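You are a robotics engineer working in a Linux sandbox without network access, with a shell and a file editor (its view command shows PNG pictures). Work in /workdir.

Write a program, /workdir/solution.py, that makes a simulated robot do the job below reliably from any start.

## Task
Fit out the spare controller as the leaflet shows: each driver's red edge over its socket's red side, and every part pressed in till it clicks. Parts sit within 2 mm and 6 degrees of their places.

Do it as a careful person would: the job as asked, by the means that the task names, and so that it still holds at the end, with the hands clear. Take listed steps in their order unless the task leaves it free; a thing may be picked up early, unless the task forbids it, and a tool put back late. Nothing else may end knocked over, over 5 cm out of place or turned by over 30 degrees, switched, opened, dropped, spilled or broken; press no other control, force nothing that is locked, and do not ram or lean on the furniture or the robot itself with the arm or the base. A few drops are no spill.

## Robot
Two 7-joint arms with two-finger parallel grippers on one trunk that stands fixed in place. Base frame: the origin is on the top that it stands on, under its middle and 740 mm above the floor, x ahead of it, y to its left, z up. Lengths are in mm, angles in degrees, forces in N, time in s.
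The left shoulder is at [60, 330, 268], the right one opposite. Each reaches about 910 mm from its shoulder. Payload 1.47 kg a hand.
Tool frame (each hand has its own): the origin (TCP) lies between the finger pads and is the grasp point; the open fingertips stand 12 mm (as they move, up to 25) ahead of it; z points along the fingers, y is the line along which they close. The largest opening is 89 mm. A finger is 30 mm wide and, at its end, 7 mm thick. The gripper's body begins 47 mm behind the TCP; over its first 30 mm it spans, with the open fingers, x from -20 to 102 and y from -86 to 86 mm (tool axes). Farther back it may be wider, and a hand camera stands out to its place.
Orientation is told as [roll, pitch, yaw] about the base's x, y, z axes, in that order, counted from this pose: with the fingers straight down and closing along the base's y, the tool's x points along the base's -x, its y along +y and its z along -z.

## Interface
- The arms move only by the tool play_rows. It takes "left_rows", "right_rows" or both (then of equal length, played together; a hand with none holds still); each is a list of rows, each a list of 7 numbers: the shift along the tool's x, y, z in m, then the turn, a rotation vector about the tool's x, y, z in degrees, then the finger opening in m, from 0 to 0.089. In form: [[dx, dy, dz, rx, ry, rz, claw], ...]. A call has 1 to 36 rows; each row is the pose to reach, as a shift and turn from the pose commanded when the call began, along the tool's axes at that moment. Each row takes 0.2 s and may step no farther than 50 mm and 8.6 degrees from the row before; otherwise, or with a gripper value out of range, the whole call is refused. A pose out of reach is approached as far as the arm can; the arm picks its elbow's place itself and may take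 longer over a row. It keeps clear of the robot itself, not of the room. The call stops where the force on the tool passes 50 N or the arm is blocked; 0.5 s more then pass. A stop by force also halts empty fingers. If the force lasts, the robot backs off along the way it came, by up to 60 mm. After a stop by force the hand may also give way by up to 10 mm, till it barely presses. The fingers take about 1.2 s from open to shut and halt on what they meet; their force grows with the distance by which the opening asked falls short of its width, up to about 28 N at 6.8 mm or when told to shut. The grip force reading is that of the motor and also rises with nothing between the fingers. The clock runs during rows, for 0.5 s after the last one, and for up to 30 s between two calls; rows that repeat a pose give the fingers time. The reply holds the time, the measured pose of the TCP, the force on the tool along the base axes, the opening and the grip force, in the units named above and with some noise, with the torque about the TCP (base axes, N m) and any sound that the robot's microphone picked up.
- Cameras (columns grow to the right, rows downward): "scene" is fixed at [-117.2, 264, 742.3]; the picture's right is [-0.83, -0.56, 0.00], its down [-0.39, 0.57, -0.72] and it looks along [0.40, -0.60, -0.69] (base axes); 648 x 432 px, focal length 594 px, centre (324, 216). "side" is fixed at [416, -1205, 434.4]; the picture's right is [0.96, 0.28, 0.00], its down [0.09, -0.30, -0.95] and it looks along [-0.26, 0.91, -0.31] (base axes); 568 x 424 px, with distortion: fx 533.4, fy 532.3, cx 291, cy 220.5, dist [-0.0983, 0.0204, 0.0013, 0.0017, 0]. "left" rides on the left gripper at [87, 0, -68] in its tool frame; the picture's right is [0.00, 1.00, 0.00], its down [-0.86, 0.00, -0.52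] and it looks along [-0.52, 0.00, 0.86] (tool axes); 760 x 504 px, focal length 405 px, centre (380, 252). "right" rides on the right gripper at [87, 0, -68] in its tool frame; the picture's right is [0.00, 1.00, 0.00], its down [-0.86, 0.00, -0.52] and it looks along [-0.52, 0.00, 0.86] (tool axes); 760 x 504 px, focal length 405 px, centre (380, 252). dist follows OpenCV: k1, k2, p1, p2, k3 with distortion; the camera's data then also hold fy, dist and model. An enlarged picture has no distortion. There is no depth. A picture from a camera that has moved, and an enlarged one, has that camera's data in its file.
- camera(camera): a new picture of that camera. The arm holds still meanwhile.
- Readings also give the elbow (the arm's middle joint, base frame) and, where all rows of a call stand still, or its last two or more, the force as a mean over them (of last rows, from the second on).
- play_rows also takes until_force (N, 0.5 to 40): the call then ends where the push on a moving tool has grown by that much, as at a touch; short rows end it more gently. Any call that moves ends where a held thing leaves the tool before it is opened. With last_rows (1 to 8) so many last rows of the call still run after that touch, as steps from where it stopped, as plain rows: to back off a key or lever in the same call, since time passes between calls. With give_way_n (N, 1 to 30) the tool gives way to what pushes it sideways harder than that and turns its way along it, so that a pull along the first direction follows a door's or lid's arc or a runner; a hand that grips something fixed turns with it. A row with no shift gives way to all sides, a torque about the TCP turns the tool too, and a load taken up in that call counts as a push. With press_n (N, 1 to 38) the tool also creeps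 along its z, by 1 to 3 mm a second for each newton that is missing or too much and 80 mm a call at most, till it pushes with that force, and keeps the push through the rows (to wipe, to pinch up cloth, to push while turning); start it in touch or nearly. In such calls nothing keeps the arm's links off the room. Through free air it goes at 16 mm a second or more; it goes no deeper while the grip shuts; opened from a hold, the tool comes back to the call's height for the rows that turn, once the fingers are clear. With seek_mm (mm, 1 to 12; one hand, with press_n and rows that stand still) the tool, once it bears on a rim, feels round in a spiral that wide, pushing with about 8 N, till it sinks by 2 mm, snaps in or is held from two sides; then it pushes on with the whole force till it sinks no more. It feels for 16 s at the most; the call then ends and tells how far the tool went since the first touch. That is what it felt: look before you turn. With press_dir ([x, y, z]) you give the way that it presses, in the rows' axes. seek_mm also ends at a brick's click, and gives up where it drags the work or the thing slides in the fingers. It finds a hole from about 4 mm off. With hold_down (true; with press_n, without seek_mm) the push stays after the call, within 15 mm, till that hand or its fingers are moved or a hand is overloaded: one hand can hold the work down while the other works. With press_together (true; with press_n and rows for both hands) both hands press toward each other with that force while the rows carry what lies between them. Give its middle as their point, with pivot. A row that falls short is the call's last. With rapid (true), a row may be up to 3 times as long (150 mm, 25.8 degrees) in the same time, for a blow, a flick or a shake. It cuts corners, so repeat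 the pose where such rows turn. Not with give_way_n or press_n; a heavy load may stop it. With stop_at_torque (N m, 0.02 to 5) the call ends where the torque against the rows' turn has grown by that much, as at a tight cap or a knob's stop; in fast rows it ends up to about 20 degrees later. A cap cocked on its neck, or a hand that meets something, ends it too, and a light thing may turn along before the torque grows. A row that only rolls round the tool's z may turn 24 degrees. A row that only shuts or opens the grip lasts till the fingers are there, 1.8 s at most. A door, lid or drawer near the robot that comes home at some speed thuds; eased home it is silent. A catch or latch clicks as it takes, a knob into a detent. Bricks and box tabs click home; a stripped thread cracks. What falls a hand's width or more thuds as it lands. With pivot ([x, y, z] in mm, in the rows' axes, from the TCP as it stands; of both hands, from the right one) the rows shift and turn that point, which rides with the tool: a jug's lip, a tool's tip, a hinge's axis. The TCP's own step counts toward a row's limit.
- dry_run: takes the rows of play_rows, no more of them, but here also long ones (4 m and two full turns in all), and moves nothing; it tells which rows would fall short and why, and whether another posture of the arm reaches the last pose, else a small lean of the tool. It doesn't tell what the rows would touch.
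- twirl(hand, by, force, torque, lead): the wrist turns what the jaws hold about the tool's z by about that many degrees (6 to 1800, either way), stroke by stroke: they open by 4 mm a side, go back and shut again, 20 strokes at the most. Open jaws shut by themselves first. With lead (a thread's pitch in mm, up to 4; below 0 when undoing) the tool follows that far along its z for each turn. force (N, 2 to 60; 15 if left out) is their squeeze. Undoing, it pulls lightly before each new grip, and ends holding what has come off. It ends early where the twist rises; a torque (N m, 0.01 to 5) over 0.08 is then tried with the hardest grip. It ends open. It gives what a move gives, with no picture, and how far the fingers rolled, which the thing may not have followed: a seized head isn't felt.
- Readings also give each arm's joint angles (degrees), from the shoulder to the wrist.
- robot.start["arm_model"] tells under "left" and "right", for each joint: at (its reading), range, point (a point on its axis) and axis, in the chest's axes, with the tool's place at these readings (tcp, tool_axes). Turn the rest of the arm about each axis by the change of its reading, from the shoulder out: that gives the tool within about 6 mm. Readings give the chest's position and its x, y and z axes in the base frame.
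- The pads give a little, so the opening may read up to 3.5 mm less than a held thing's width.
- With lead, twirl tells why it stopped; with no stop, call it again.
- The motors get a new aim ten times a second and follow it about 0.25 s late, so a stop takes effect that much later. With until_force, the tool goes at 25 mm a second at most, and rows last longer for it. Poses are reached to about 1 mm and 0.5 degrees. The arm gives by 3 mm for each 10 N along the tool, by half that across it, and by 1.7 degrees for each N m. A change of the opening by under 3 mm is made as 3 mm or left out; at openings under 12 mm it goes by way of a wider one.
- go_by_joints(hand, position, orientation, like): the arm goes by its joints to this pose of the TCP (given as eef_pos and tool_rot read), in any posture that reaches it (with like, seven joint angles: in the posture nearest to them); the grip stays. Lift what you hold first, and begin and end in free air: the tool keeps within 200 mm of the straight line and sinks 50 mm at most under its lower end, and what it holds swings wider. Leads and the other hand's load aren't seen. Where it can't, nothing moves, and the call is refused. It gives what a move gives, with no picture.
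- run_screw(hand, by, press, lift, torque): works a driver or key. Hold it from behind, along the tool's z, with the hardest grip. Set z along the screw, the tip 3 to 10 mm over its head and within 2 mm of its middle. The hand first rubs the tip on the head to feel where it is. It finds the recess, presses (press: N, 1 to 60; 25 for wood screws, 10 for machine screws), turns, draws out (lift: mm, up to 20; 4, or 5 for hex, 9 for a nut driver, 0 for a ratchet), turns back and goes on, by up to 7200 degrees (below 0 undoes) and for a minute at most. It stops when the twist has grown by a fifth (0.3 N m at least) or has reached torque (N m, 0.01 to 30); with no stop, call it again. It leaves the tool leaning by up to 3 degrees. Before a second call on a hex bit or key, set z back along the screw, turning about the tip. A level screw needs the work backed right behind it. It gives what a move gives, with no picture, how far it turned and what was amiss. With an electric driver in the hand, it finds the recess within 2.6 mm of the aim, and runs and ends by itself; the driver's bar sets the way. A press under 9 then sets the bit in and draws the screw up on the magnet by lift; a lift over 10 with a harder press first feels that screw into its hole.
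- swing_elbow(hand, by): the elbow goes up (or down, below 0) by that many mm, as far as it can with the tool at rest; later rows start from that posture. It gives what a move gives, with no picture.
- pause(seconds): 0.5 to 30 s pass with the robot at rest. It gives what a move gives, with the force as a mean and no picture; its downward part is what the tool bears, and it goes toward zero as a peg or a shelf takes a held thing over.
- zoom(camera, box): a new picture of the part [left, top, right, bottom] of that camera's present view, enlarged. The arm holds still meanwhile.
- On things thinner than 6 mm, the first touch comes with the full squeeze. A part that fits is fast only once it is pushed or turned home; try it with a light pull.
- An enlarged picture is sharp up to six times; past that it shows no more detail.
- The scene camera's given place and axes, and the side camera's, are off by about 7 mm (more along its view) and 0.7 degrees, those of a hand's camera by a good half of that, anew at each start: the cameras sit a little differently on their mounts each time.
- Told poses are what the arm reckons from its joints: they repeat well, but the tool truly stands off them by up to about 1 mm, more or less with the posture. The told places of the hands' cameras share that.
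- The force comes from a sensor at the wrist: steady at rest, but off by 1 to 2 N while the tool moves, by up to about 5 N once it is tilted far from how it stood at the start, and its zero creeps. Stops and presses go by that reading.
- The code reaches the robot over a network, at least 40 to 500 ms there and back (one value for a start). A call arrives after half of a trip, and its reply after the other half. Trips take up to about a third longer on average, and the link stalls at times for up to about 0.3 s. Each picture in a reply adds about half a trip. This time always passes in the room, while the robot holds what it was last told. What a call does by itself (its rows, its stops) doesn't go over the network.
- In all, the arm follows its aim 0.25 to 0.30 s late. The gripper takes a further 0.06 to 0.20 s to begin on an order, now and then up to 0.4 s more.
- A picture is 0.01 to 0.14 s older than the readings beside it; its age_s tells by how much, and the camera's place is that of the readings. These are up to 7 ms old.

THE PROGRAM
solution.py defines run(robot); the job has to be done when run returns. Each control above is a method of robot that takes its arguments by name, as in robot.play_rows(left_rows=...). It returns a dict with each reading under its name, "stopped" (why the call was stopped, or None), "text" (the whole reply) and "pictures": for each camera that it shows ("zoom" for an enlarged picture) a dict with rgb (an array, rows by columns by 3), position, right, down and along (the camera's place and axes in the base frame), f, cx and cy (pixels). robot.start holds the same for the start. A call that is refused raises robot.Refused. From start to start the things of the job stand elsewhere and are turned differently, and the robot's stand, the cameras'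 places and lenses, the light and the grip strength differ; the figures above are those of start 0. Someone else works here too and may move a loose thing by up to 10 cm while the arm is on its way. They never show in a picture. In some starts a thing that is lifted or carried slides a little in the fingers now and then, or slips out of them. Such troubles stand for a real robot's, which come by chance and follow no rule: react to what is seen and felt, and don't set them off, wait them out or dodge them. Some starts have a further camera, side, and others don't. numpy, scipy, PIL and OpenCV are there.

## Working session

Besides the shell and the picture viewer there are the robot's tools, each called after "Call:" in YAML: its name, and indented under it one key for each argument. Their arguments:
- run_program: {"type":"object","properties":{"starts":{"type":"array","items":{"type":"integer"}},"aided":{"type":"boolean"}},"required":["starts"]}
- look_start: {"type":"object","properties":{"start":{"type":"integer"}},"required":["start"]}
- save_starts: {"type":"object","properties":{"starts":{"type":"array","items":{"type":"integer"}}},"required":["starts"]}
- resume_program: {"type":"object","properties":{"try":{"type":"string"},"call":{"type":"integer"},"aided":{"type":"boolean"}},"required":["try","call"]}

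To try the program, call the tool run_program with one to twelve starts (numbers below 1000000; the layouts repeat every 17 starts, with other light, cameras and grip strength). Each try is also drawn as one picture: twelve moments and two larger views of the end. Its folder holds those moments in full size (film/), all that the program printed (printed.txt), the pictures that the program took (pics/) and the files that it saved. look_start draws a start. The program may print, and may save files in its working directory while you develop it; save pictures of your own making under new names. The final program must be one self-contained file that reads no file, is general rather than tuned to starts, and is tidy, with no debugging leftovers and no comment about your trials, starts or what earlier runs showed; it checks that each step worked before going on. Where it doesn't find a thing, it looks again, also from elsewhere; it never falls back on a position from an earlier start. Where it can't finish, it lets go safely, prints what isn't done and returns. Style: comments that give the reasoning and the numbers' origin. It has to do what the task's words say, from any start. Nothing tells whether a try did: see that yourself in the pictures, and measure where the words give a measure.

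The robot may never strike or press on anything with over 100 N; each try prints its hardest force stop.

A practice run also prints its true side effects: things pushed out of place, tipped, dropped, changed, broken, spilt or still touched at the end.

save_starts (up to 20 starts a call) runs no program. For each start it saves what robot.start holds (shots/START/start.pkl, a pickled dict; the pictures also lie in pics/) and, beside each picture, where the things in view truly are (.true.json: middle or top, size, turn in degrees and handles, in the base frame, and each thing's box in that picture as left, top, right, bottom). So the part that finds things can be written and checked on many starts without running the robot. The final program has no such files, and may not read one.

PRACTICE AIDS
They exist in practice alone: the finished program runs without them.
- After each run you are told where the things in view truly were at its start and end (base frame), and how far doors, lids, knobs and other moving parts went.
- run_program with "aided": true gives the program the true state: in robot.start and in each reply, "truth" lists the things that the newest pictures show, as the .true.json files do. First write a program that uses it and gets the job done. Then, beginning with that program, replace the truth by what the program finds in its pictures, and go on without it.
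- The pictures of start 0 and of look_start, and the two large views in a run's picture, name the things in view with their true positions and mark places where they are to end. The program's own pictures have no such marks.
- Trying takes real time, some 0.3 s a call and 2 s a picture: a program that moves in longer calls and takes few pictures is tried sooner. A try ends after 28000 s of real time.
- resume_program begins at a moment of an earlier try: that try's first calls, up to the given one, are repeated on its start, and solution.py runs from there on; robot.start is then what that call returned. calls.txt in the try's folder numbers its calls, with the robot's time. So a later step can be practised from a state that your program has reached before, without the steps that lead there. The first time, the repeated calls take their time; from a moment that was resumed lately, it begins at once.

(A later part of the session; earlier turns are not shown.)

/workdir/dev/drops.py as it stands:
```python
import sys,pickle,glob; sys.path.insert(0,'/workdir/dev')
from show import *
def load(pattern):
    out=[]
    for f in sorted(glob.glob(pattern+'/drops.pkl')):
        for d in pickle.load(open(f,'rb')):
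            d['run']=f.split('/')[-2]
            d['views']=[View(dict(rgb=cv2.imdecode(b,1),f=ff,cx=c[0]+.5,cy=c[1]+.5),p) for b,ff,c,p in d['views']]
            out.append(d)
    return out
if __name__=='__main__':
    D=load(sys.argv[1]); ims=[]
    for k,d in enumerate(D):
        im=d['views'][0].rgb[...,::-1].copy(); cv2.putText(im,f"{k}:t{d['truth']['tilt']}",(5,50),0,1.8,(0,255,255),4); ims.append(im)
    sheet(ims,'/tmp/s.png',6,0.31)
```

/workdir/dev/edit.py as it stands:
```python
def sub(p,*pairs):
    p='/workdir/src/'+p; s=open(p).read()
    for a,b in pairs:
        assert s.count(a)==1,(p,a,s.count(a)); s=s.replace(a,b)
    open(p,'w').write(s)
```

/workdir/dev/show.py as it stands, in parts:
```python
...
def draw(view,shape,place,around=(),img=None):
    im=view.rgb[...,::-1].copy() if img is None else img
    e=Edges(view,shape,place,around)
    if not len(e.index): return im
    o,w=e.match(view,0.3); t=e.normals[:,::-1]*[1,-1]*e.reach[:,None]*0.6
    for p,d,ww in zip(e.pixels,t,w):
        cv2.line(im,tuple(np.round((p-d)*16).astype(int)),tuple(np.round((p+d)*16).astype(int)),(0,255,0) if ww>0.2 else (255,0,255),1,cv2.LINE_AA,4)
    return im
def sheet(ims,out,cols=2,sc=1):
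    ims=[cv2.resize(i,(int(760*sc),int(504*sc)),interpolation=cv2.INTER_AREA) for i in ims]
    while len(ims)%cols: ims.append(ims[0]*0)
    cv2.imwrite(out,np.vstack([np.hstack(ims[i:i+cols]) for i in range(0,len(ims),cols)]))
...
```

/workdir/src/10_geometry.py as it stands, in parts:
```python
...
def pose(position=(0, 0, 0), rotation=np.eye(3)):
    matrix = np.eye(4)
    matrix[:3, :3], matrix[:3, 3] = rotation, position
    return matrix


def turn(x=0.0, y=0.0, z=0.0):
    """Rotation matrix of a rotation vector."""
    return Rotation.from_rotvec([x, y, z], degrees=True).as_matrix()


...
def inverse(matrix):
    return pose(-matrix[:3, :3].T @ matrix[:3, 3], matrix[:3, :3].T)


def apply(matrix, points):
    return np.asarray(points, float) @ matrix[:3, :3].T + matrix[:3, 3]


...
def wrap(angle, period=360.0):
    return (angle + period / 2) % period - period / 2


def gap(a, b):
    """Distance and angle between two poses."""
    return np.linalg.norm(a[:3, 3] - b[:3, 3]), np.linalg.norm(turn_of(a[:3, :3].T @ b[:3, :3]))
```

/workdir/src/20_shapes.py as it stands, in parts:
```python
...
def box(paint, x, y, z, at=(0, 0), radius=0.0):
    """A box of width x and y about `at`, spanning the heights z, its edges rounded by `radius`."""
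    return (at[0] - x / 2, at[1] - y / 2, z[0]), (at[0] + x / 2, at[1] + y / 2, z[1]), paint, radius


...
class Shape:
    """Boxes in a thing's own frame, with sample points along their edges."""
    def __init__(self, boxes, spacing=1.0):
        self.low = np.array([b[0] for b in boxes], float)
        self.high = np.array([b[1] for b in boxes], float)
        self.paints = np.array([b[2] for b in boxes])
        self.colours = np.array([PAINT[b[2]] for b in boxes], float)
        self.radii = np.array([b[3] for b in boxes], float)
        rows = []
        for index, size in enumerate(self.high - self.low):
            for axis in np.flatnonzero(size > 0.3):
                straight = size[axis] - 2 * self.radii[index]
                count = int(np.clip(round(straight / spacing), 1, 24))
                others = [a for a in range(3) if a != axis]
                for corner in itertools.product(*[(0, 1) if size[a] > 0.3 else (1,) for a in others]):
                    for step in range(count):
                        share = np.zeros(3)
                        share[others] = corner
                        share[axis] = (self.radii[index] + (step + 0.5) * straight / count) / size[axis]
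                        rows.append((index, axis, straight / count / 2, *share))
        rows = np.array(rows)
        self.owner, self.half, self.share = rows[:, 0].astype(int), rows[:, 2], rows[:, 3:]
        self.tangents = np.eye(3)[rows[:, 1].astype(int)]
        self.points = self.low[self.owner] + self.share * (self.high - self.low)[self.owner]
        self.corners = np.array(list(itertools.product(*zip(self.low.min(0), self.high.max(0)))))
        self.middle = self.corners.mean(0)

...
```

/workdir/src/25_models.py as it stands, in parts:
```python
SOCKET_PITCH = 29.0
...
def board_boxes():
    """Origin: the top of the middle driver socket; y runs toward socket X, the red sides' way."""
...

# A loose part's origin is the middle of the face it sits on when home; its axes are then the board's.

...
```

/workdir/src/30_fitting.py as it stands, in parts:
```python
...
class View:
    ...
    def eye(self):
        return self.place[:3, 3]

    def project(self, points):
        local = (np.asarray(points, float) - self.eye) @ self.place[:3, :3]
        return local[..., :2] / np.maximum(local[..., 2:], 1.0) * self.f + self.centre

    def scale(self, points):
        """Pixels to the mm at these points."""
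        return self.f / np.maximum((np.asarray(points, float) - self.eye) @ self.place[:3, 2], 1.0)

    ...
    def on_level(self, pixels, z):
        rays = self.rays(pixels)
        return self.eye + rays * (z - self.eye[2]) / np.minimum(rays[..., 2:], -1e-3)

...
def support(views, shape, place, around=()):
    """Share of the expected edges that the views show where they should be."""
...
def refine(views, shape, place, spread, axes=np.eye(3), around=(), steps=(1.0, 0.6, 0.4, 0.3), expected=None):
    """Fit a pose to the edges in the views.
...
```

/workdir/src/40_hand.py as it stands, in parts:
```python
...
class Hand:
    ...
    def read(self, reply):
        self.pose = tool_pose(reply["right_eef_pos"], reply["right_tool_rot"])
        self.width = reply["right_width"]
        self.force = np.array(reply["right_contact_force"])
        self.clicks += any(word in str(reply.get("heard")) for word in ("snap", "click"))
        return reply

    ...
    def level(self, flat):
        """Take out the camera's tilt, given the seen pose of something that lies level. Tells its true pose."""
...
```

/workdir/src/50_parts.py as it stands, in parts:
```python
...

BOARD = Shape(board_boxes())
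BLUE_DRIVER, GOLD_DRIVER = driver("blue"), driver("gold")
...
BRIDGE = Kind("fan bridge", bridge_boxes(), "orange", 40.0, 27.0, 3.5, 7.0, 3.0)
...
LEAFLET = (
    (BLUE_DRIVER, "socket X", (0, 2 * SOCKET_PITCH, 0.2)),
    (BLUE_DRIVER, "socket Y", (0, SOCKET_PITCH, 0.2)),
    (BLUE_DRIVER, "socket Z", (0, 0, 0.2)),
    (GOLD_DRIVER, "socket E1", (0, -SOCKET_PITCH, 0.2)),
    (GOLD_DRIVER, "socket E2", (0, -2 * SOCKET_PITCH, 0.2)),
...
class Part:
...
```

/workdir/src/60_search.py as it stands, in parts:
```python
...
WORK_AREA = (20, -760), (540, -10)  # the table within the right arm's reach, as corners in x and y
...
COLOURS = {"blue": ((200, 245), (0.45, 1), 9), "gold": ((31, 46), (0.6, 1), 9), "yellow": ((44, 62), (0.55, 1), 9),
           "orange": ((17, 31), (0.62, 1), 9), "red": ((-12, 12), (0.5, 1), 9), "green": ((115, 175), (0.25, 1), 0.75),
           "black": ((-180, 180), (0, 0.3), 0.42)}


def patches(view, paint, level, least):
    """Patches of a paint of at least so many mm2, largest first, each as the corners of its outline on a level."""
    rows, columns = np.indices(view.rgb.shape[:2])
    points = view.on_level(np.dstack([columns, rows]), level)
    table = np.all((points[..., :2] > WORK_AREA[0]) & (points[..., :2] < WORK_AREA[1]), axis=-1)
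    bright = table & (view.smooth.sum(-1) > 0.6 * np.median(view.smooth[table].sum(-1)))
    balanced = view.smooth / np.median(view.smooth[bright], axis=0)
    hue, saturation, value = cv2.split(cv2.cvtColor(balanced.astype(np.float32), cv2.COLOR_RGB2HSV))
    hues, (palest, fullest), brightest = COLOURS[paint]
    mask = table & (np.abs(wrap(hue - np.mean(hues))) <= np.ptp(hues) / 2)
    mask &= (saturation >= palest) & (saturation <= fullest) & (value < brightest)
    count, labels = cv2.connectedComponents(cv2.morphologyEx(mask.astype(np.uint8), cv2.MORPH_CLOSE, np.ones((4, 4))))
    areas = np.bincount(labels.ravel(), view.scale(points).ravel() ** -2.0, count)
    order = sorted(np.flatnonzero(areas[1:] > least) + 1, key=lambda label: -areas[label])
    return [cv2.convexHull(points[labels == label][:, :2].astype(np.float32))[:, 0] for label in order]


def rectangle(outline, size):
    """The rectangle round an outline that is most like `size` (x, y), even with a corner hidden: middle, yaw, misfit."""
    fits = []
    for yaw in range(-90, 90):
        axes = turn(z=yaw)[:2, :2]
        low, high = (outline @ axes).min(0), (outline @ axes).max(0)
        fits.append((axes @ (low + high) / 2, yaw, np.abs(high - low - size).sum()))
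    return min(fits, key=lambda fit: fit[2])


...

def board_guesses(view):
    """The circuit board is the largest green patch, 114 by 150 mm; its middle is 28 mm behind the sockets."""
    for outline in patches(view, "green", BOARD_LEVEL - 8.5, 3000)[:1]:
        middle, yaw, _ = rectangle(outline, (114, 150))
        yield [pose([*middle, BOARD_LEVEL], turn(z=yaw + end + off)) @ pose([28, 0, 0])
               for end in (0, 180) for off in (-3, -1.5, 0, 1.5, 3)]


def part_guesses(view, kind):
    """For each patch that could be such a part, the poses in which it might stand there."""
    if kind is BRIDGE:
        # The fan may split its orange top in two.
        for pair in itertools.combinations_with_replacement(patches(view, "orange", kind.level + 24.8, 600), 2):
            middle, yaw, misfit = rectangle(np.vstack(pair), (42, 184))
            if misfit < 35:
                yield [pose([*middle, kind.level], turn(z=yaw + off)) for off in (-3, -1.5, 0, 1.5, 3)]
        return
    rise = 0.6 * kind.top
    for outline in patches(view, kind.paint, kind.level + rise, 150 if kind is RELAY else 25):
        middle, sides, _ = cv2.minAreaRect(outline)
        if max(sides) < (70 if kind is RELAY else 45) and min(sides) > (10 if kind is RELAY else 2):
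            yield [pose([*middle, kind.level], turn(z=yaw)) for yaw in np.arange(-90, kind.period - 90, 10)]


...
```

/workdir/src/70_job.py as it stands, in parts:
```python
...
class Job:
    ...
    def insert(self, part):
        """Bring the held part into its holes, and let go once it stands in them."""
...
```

View /tmp/s.png

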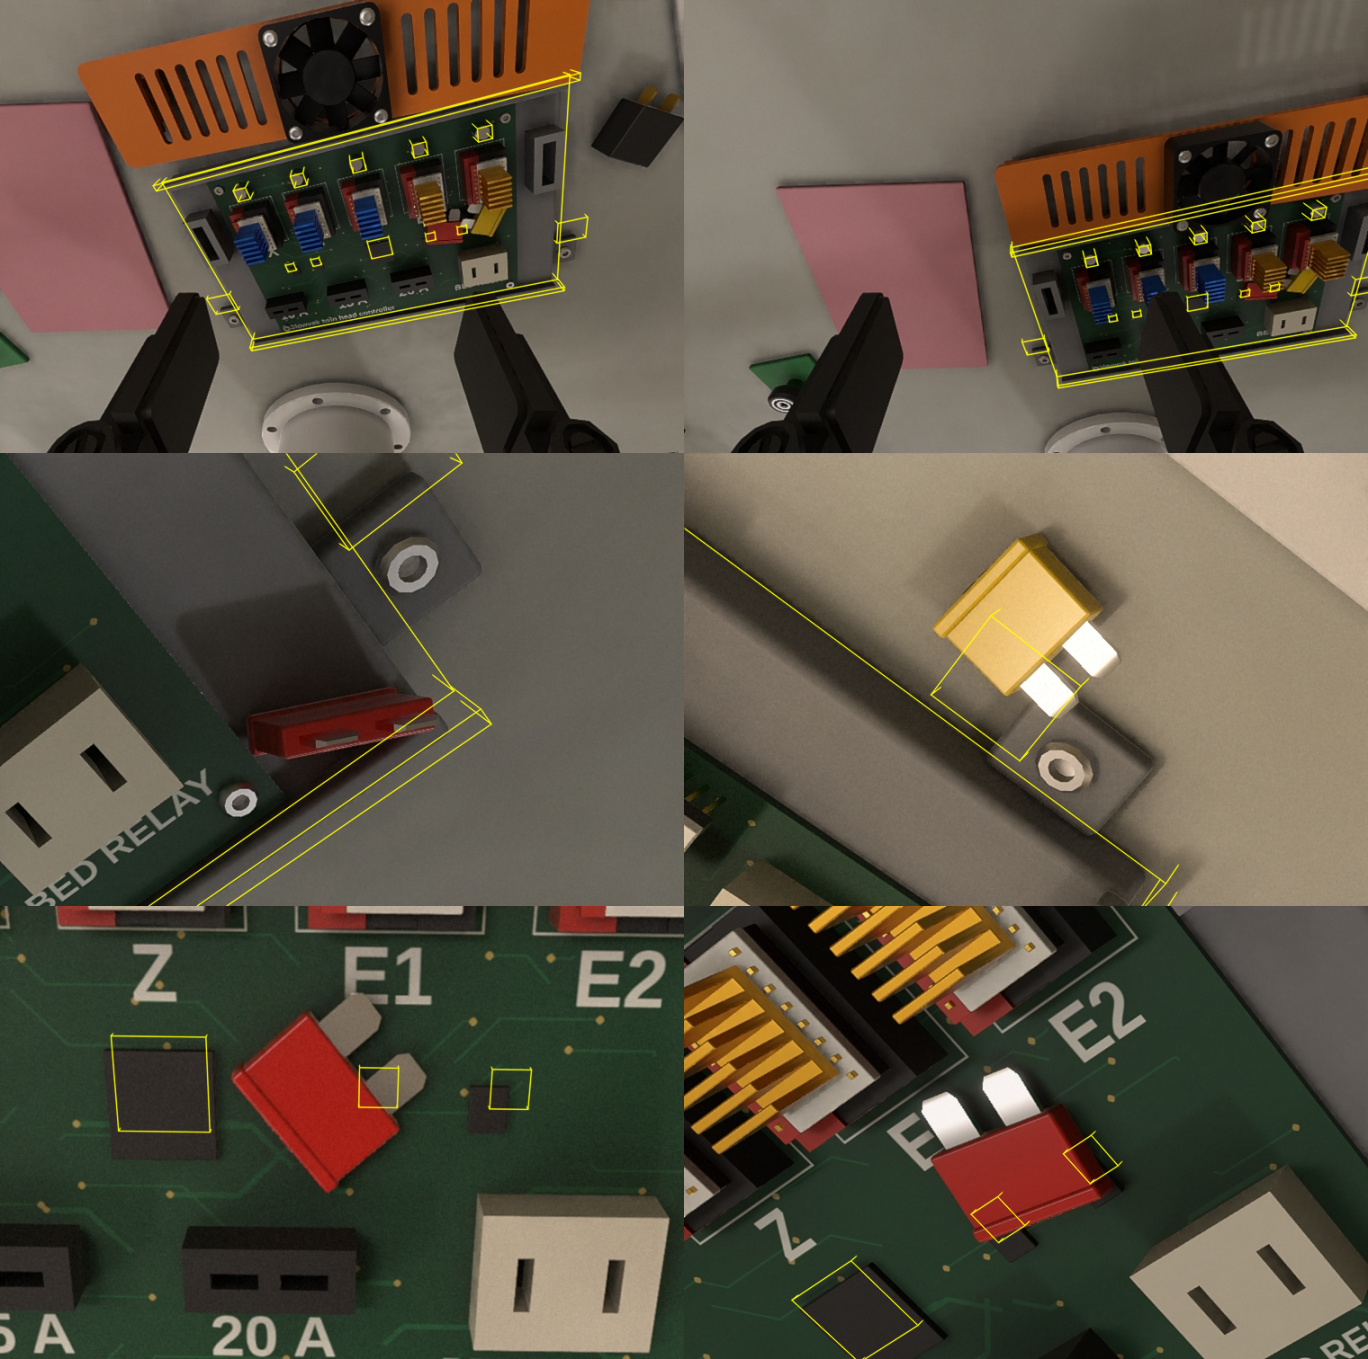

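```bash
cd /workdir && python3 - <<'E'
exec(open('dev/edit.py').read())
sub('25_models.py',
('''# A loose part's origin''','''def tray_boxes():
    """What else of the controller stands in a finger's way, in the board's frame; good to 2 mm."""
    boxes = [box("grey", 122, 196, (-20, -14), (-28, 0)), box("black", 13, 13, (-8.45, -7), (-34, 0))]
    for side in (-1, 1):
        boxes += [box("grey", 3, 196, (-14, -6), (-28 + side * 61, 0)), box("grey", 16, 18, (-20, -15), (-71, side * 106))]
    return boxes + [box("steel", 6.5, 6.5, (-8.45, -1), (21, y)) for y in np.arange(-2, 3) * SOCKET_PITCH]


def pedestal_boxes():
    """The piece of the stand that bears one fuse or the relay, in that part's frame."""
    return [box("stand", 48, 46, (-12.7, -8.7)), box("stand", 14, 25, (-8.7, 0))]


# A loose part's origin'''))
sub('50_parts.py',
('''BOARD = Shape(board_boxes())''','''BOARD, TRAY, PEDESTAL = Shape(board_boxes()), Shape(tray_boxes()), Shape(pedestal_boxes())'''))
sub('20_shapes.py',
('''        self.corners = np.array(list(itertools.product(*zip(self.low.min(0), self.high.max(0)))))
''','''        self.box_corners = np.array([list(itertools.product(*zip(*ends))) for ends in zip(self.low, self.high)])
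        self.corners = np.array(list(itertools.product(*zip(self.low.min(0), self.high.max(0)))))
'''))
s=open('src/60_search.py').read()
a=s.index('def patches('); b=s.index('def rectangle(')
s=s[:a]+'''def on_table(view, level):
    """Where each pixel's ray meets a level, and whether that is in the work area."""
    rows, columns = np.indices(view.rgb.shape[:2])
    points = view.on_level(np.dstack([columns, rows]), level)
    return points, np.all((points[..., :2] > WORK_AREA[0]) & (points[..., :2] < WORK_AREA[1]), axis=-1)


def table_colour(view):
    colours = view.smooth[on_table(view, 0)[1]]
    return np.median(colours[colours.sum(1) > 0.6 * np.median(colours.sum(1))], axis=0)


def patches(view, white, paint, level, least, known=()):
    """Patches of a paint of at least so many mm2, largest first, each as the corners of its outline on a level.

    `white` is the table's colour; what the `known` things show of that paint is left out."""
    points, mask = on_table(view, level)
    hue, saturation, value = cv2.split(cv2.cvtColor((view.smooth / white).astype(np.float32), cv2.COLOR_RGB2HSV))
    hues, (palest, fullest), brightest = COLOURS[paint]
    mask &= np.abs(wrap(hue - np.mean(hues))) <= np.ptp(hues) / 2
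    mask = (mask & (saturation >= palest) & (saturation <= fullest) & (value < brightest)).astype(np.uint8)
    for shape, place in known:
        for corners in apply(place, shape.box_corners[np.isin(shape.paints, [paint, *ALIKE.get(paint, ())])]):
            outline = cv2.convexHull(np.clip(view.project(corners), -9999, 9999).astype(np.int32))
            cv2.fillConvexPoly(mask, outline, 0)
            cv2.polylines(mask, [outline], True, 0, int(min(3 + 2 * view.scale(corners).min(), 30)))
    gaps = np.ones((int(max(4, 2.2 * np.median(view.scale(points)))),) * 2)  # as wide as those between a heat sink's fins
    count, labels = cv2.connectedComponents(cv2.morphologyEx(mask, cv2.MORPH_CLOSE, gaps))
    areas = np.bincount(labels.ravel(), view.scale(points).ravel() ** -2.0, count)
    order = sorted(np.flatnonzero(areas[1:] > least) + 1, key=lambda label: -areas[label])
    return [cv2.convexHull(points[labels == label][:, :2].astype(np.float32))[:, 0] for label in order]


'''+s[b:]
s=s.replace('''"black": ((-180, 180), (0, 0.3), 0.42)}
''','''"black": ((-180, 180), (0, 0.3), 0.42)}
ALIKE = {"black": ("finger", "hole", "grey"), "yellow": ("gold", "brass"), "gold": ("orange", "yellow", "brass"), "orange": ("gold", "brass")}
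''').replace('def board_guesses(view)','def board_guesses(view, white)').replace('def part_guesses(view, kind)','def part_guesses(view, white, kind)').replace('patches(view, "','patches(view, white, "').replace('patches(view, kind','patches(view, white, kind')
open('src/60_search.py','w').write(s)
open('src/62_fallen.py','w').write('''# ---------------------------------------------------------------- a fallen part, lying any way up

QUARTER_TURNS = Rotation.create_group("O").as_matrix()  # the 24 ways to lay a box square
FAN = np.array([turn(z=angle)[:2, 0] for angle in range(0, 360, 15)])


def fit_outlines(views, outlines, level, corners):
    """Poses in which some corners cast the outlines that the views show on a level, best first.

    Outlines are compared by how far they reach in each of 24 directions; a few misfits hardly count."""
    reaches = [(outline @ FAN.T).max(0) for outline in outlines]
    own_middle = (corners.min(0) + corners.max(0)) / 2
    rays = [np.r_[reach @ FAN * 2 / len(FAN), level] - view.eye for view, reach in zip(views, reaches)]
    across = [np.eye(3) - np.outer(ray, ray) / (ray @ ray) for ray in rays]
    middle = np.linalg.solve(sum(across), sum(a @ view.eye for a, view in zip(across, views)))

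    def errors(rotations, at):
        points = (corners - own_middle) @ np.swapaxes(rotations, -1, -2) + at
        cast = [view.eye + (points - view.eye) * (level - view.eye[2]) / (points[..., 2:] - view.eye[2]) for view in views]
        return np.concatenate([(c[..., :2] @ FAN.T).max(-2) - reach for c, reach in zip(cast, reaches)], axis=-1)

    tries = Rotation.random(3000, random_state=0).as_matrix()
    fits = []
    for start in tries[np.argsort(np.abs(errors(tries, middle)).sum(1))[:24]]:
        fit = least_squares(lambda six: errors(turn(*six[3:]) @ start, middle + six[:3]), np.zeros(6), loss="cauchy",
                            f_scale=0.7, x_scale=[1, 1, 1, 5, 5, 5], diff_step=None, max_nfev=30)
        fits.append((fit.cost, pose(middle + fit.x[:3], turn(*fit.x[3:]) @ start) @ pose(-own_middle)))
    return [place for _, place in sorted(fits, key=lambda fit: fit[0])]


def seen_well(views, shape, place, around):
    """Mean support, each view allowed its own small error in the camera's place."""
    return np.mean([support([view], shape, refine([view], shape, place, [0.5] * 3 + [0.3] * 3, around=around,
                                                  steps=(0.8, 0.4)), around) for view in views])


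def find_lying(views, white, kind, spot, known):
    """Pose and support of a part near `spot`: its colour gives the rough pose, its edges tell which end is which."""
    shape, size = kind.shape, np.ptp(kind.shape.corners, axis=0).max()
    found = [[outline for outline in patches(view, white, kind.paint, spot[2], 12, known)
              if np.linalg.norm(outline - spot[:2], axis=1).min() < 0.6 * size + 8] for view in views]
    seeing = [(view, np.vstack(outlines) if kind is BRIDGE else outlines[0]) for view, outlines in zip(views, found) if outlines]
    if len(seeing) < 2:
        return None, 0.0
    corners = shape.box_corners[shape.paints == kind.paint].reshape(-1, 3)
    rough = fit_outlines(*zip(*seeing), spot[2], corners)
    middle = pose((corners.min(0) + corners.max(0)) / 2)
    guesses = []
    for guess in rough + [rough[0] @ middle @ pose(rotation=quarter) @ inverse(middle) for quarter in QUARTER_TURNS]:
        if all(gap(guess, other)[1] > 12 for other in guesses):
            guesses.append(guess)
    spread = [3, 3, 3, 12, 12, 12]
    places = [refine(views, shape, guess, spread, steps=(2.5, 1.8, 1.3, 0.9)) for guess in guesses]
    places.sort(key=lambda place: -support(views, shape, place))
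    places = [refine(views, shape, place, spread, around=known, steps=(1.2, 0.8, 0.6, 0.5)) for place in places[:5]]
    return max(((place, seen_well(views, shape, place, known)) for place in places), key=lambda fit: fit[1])


''')
E
cat > dev/lying.py <<'E'
import sys,time; sys.path.insert(0,'/workdir/dev')
from drops import *
D=load(sys.argv[1]); parts=[Part(*s) for s in LEAFLET]
sel=[int(a) for a in sys.argv[2:]] or range(len(D))
def one(k):
    d=D[k]; kind=parts[d['index']].kind; white=table_colour(d['views'][3]); t=time.process_time()
    known=[(BOARD,d['board']),(TRAY,d['board'])]+[(parts[i].shape,p) for i,p in d['known']]
    p,s=find_lying(d['views'][:3],white,kind,d['spot'],known)
    if p is None: return k,None,f"{k} {kind.name} none"
    e=apply(p,kind.shape.middle)-d['truth']['centre']; tilt=np.degrees(np.arccos(p[2,2]))
    return k,p,f"{k} {kind.name} s={s:.2f} err={np.linalg.norm(e):.1f} tilt {tilt:.0f}/{d['truth']['tilt']} cpu={time.process_time()-t:.0f}"+(' BAD' if np.linalg.norm(e)>2.5 or abs(tilt-d['truth']['tilt'])>8 else '')
if __name__=='__main__':
    import multiprocessing as mp; cv2.setNumThreads(0)
    R=mp.Pool(2).map(one,sel,1); ims=[]
    print('\n'.join(' | '.join(r[2] for r in R[i:i+2]) for i in range(0,len(R),2)))
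    pickle.dump({k:p for k,p,_ in R},open('/tmp/lying.pkl','wb'))
    for k,p,_ in R[:5]:
        for v in D[k]['views'][:3]: ims.append(draw(v,parts[D[k]['index']].shape,p) if p is not None else v.rgb[...,::-1])
    sheet(ims,'/tmp/s.png',3,0.5)
E
OMP_NUM_THREADS=1 OPENBLAS_NUM_THREADS=1 python3 dev/lying.py 'runs/026_*'
```

```text
0 red fuse s=0.83 err=0.8 tilt 87/87 cpu=2 | 1 blue fuse s=0.83 err=0.9 tilt 98/98 cpu=2
2 yellow fuse s=0.82 err=1.2 tilt 98/98 cpu=2 | 3 relay s=0.72 err=0.4 tilt 90/90 cpu=3
4 fan bridge s=0.23 err=14.6 tilt 33/0 cpu=4 BAD | 5 red fuse s=0.59 err=0.8 tilt 160/161 cpu=2
6 blue fuse s=0.79 err=0.5 tilt 180/180 cpu=2 | 7 yellow fuse s=0.65 err=1.5 tilt 180/180 cpu=2
8 relay s=0.71 err=1.3 tilt 90/90 cpu=2 | 9 fan bridge s=0.45 err=2.7 tilt 75/72 cpu=4 BAD
10 red fuse s=0.80 err=0.4 tilt 87/87 cpu=2 | 11 blue fuse s=0.82 err=0.4 tilt 87/87 cpu=2
12 yellow fuse s=0.83 err=0.8 tilt 88/87 cpu=2 | 13 relay s=0.68 err=0.2 tilt 92/90 cpu=2
14 fan bridge s=0.28 err=14.1 tilt 21/0 cpu=4 BAD | 15 red fuse s=0.85 err=0.4 tilt 87/87 cpu=2
16 blue fuse s=0.86 err=0.6 tilt 86/87 cpu=2 | 17 yellow fuse s=0.83 err=0.9 tilt 87/87 cpu=2
18 relay s=0.71 err=7.1 tilt 27/154 cpu=2 BAD | 19 blue driver s=0.91 err=0.6 tilt 103/103 cpu=5
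20 gold driver s=0.91 err=0.9 tilt 0/0 cpu=5 | 21 gold driver s=0.55 err=2.3 tilt 94/102 cpu=6
22 red fuse s=0.72 err=1.1 tilt 75/74 cpu=2 | 23 blue fuse s=0.81 err=0.4 tilt 87/87 cpu=2
24 yellow fuse s=0.76 err=0.4 tilt 96/97 cpu=2 | 25 relay s=0.74 err=0.3 tilt 89/90 cpu=2
26 fan bridge s=0.29 err=22.3 tilt 168/165 cpu=3 BAD | 27 red fuse s=0.80 err=1.1 tilt 88/87 cpu=2
28 blue fuse s=0.87 err=0.7 tilt 86/87 cpu=2 | 29 yellow fuse s=0.83 err=1.1 tilt 87/87 cpu=2
30 relay s=0.68 err=1.2 tilt 88/90 cpu=2 | 31 fan bridge s=0.30 err=30.0 tilt 22/180 cpu=3 BAD
```

```bash
cd /workdir; OMP_NUM_THREADS=1 python3 dev/lying.py 'runs/026_*' 18 21 9 26
```

```text
18 relay s=0.71 err=7.1 tilt 27/154 cpu=3 BAD | 21 gold driver s=0.55 err=2.3 tilt 94/102 cpu=6
9 fan bridge s=0.45 err=2.7 tilt 75/72 cpu=4 BAD | 26 fan bridge s=0.29 err=22.3 tilt 168/165 cpu=3 BAD
```

View /tmp/s.png

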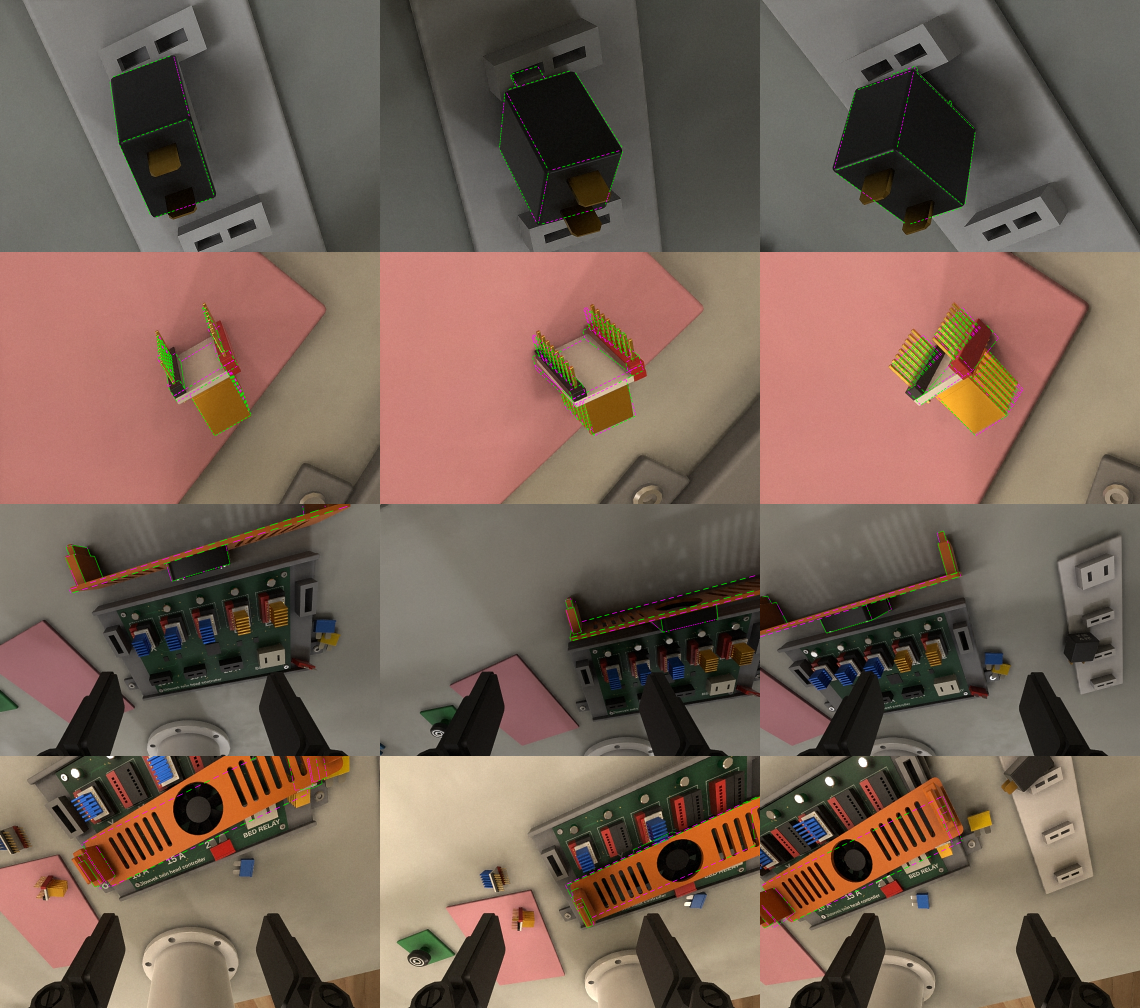

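```bash
cd /workdir && wc -l src/* && ls dev runs | head -80
```

```text
   67 src/10_geometry.py
   81 src/20_shapes.py
   67 src/25_models.py
  216 src/30_fitting.py
  220 src/40_hand.py
   61 src/50_parts.py
  100 src/60_search.py
   58 src/62_fallen.py
  285 src/70_job.py
 1155 total
dev:
board.pkl
board2.pkl
build.py
cal0.pkl
cal0.py
cal1.py
drop.py
drops.py
edit.py
fitmodel.py
forces.py
kin.py
lg.sh
lib0.py
logwrap.py
lying.py
m_board.py
m_board2.py
m_fingers.py
m_parts.py
m_seated.py
make.py
meas.py
reach.py
resume.py
shots.py
show.py
skip.py
sum.py
trace.py
truth.py
x1.py
x2.py
x3.py
x4.py
x5.py
x6.py
x7.py

runs:
002_start3
003_start0
004_start0
005_start0
005_start1
005_start2
005_start3
005_start4
005_start5
005_start6
005_start7
005_start8
006_start10
006_start11
006_start12
006_start13
006_start14
006_start15
006_start16
006_start9
007_start8
008_start0
009_start0
010_start0
011_start0
012_start0
013_start0
014_start0
015_start0
016_start0
017_start2
018_start0
018_start1
018_start3
018_start8
019_start3
020_start1
020_start10
020_start2
```

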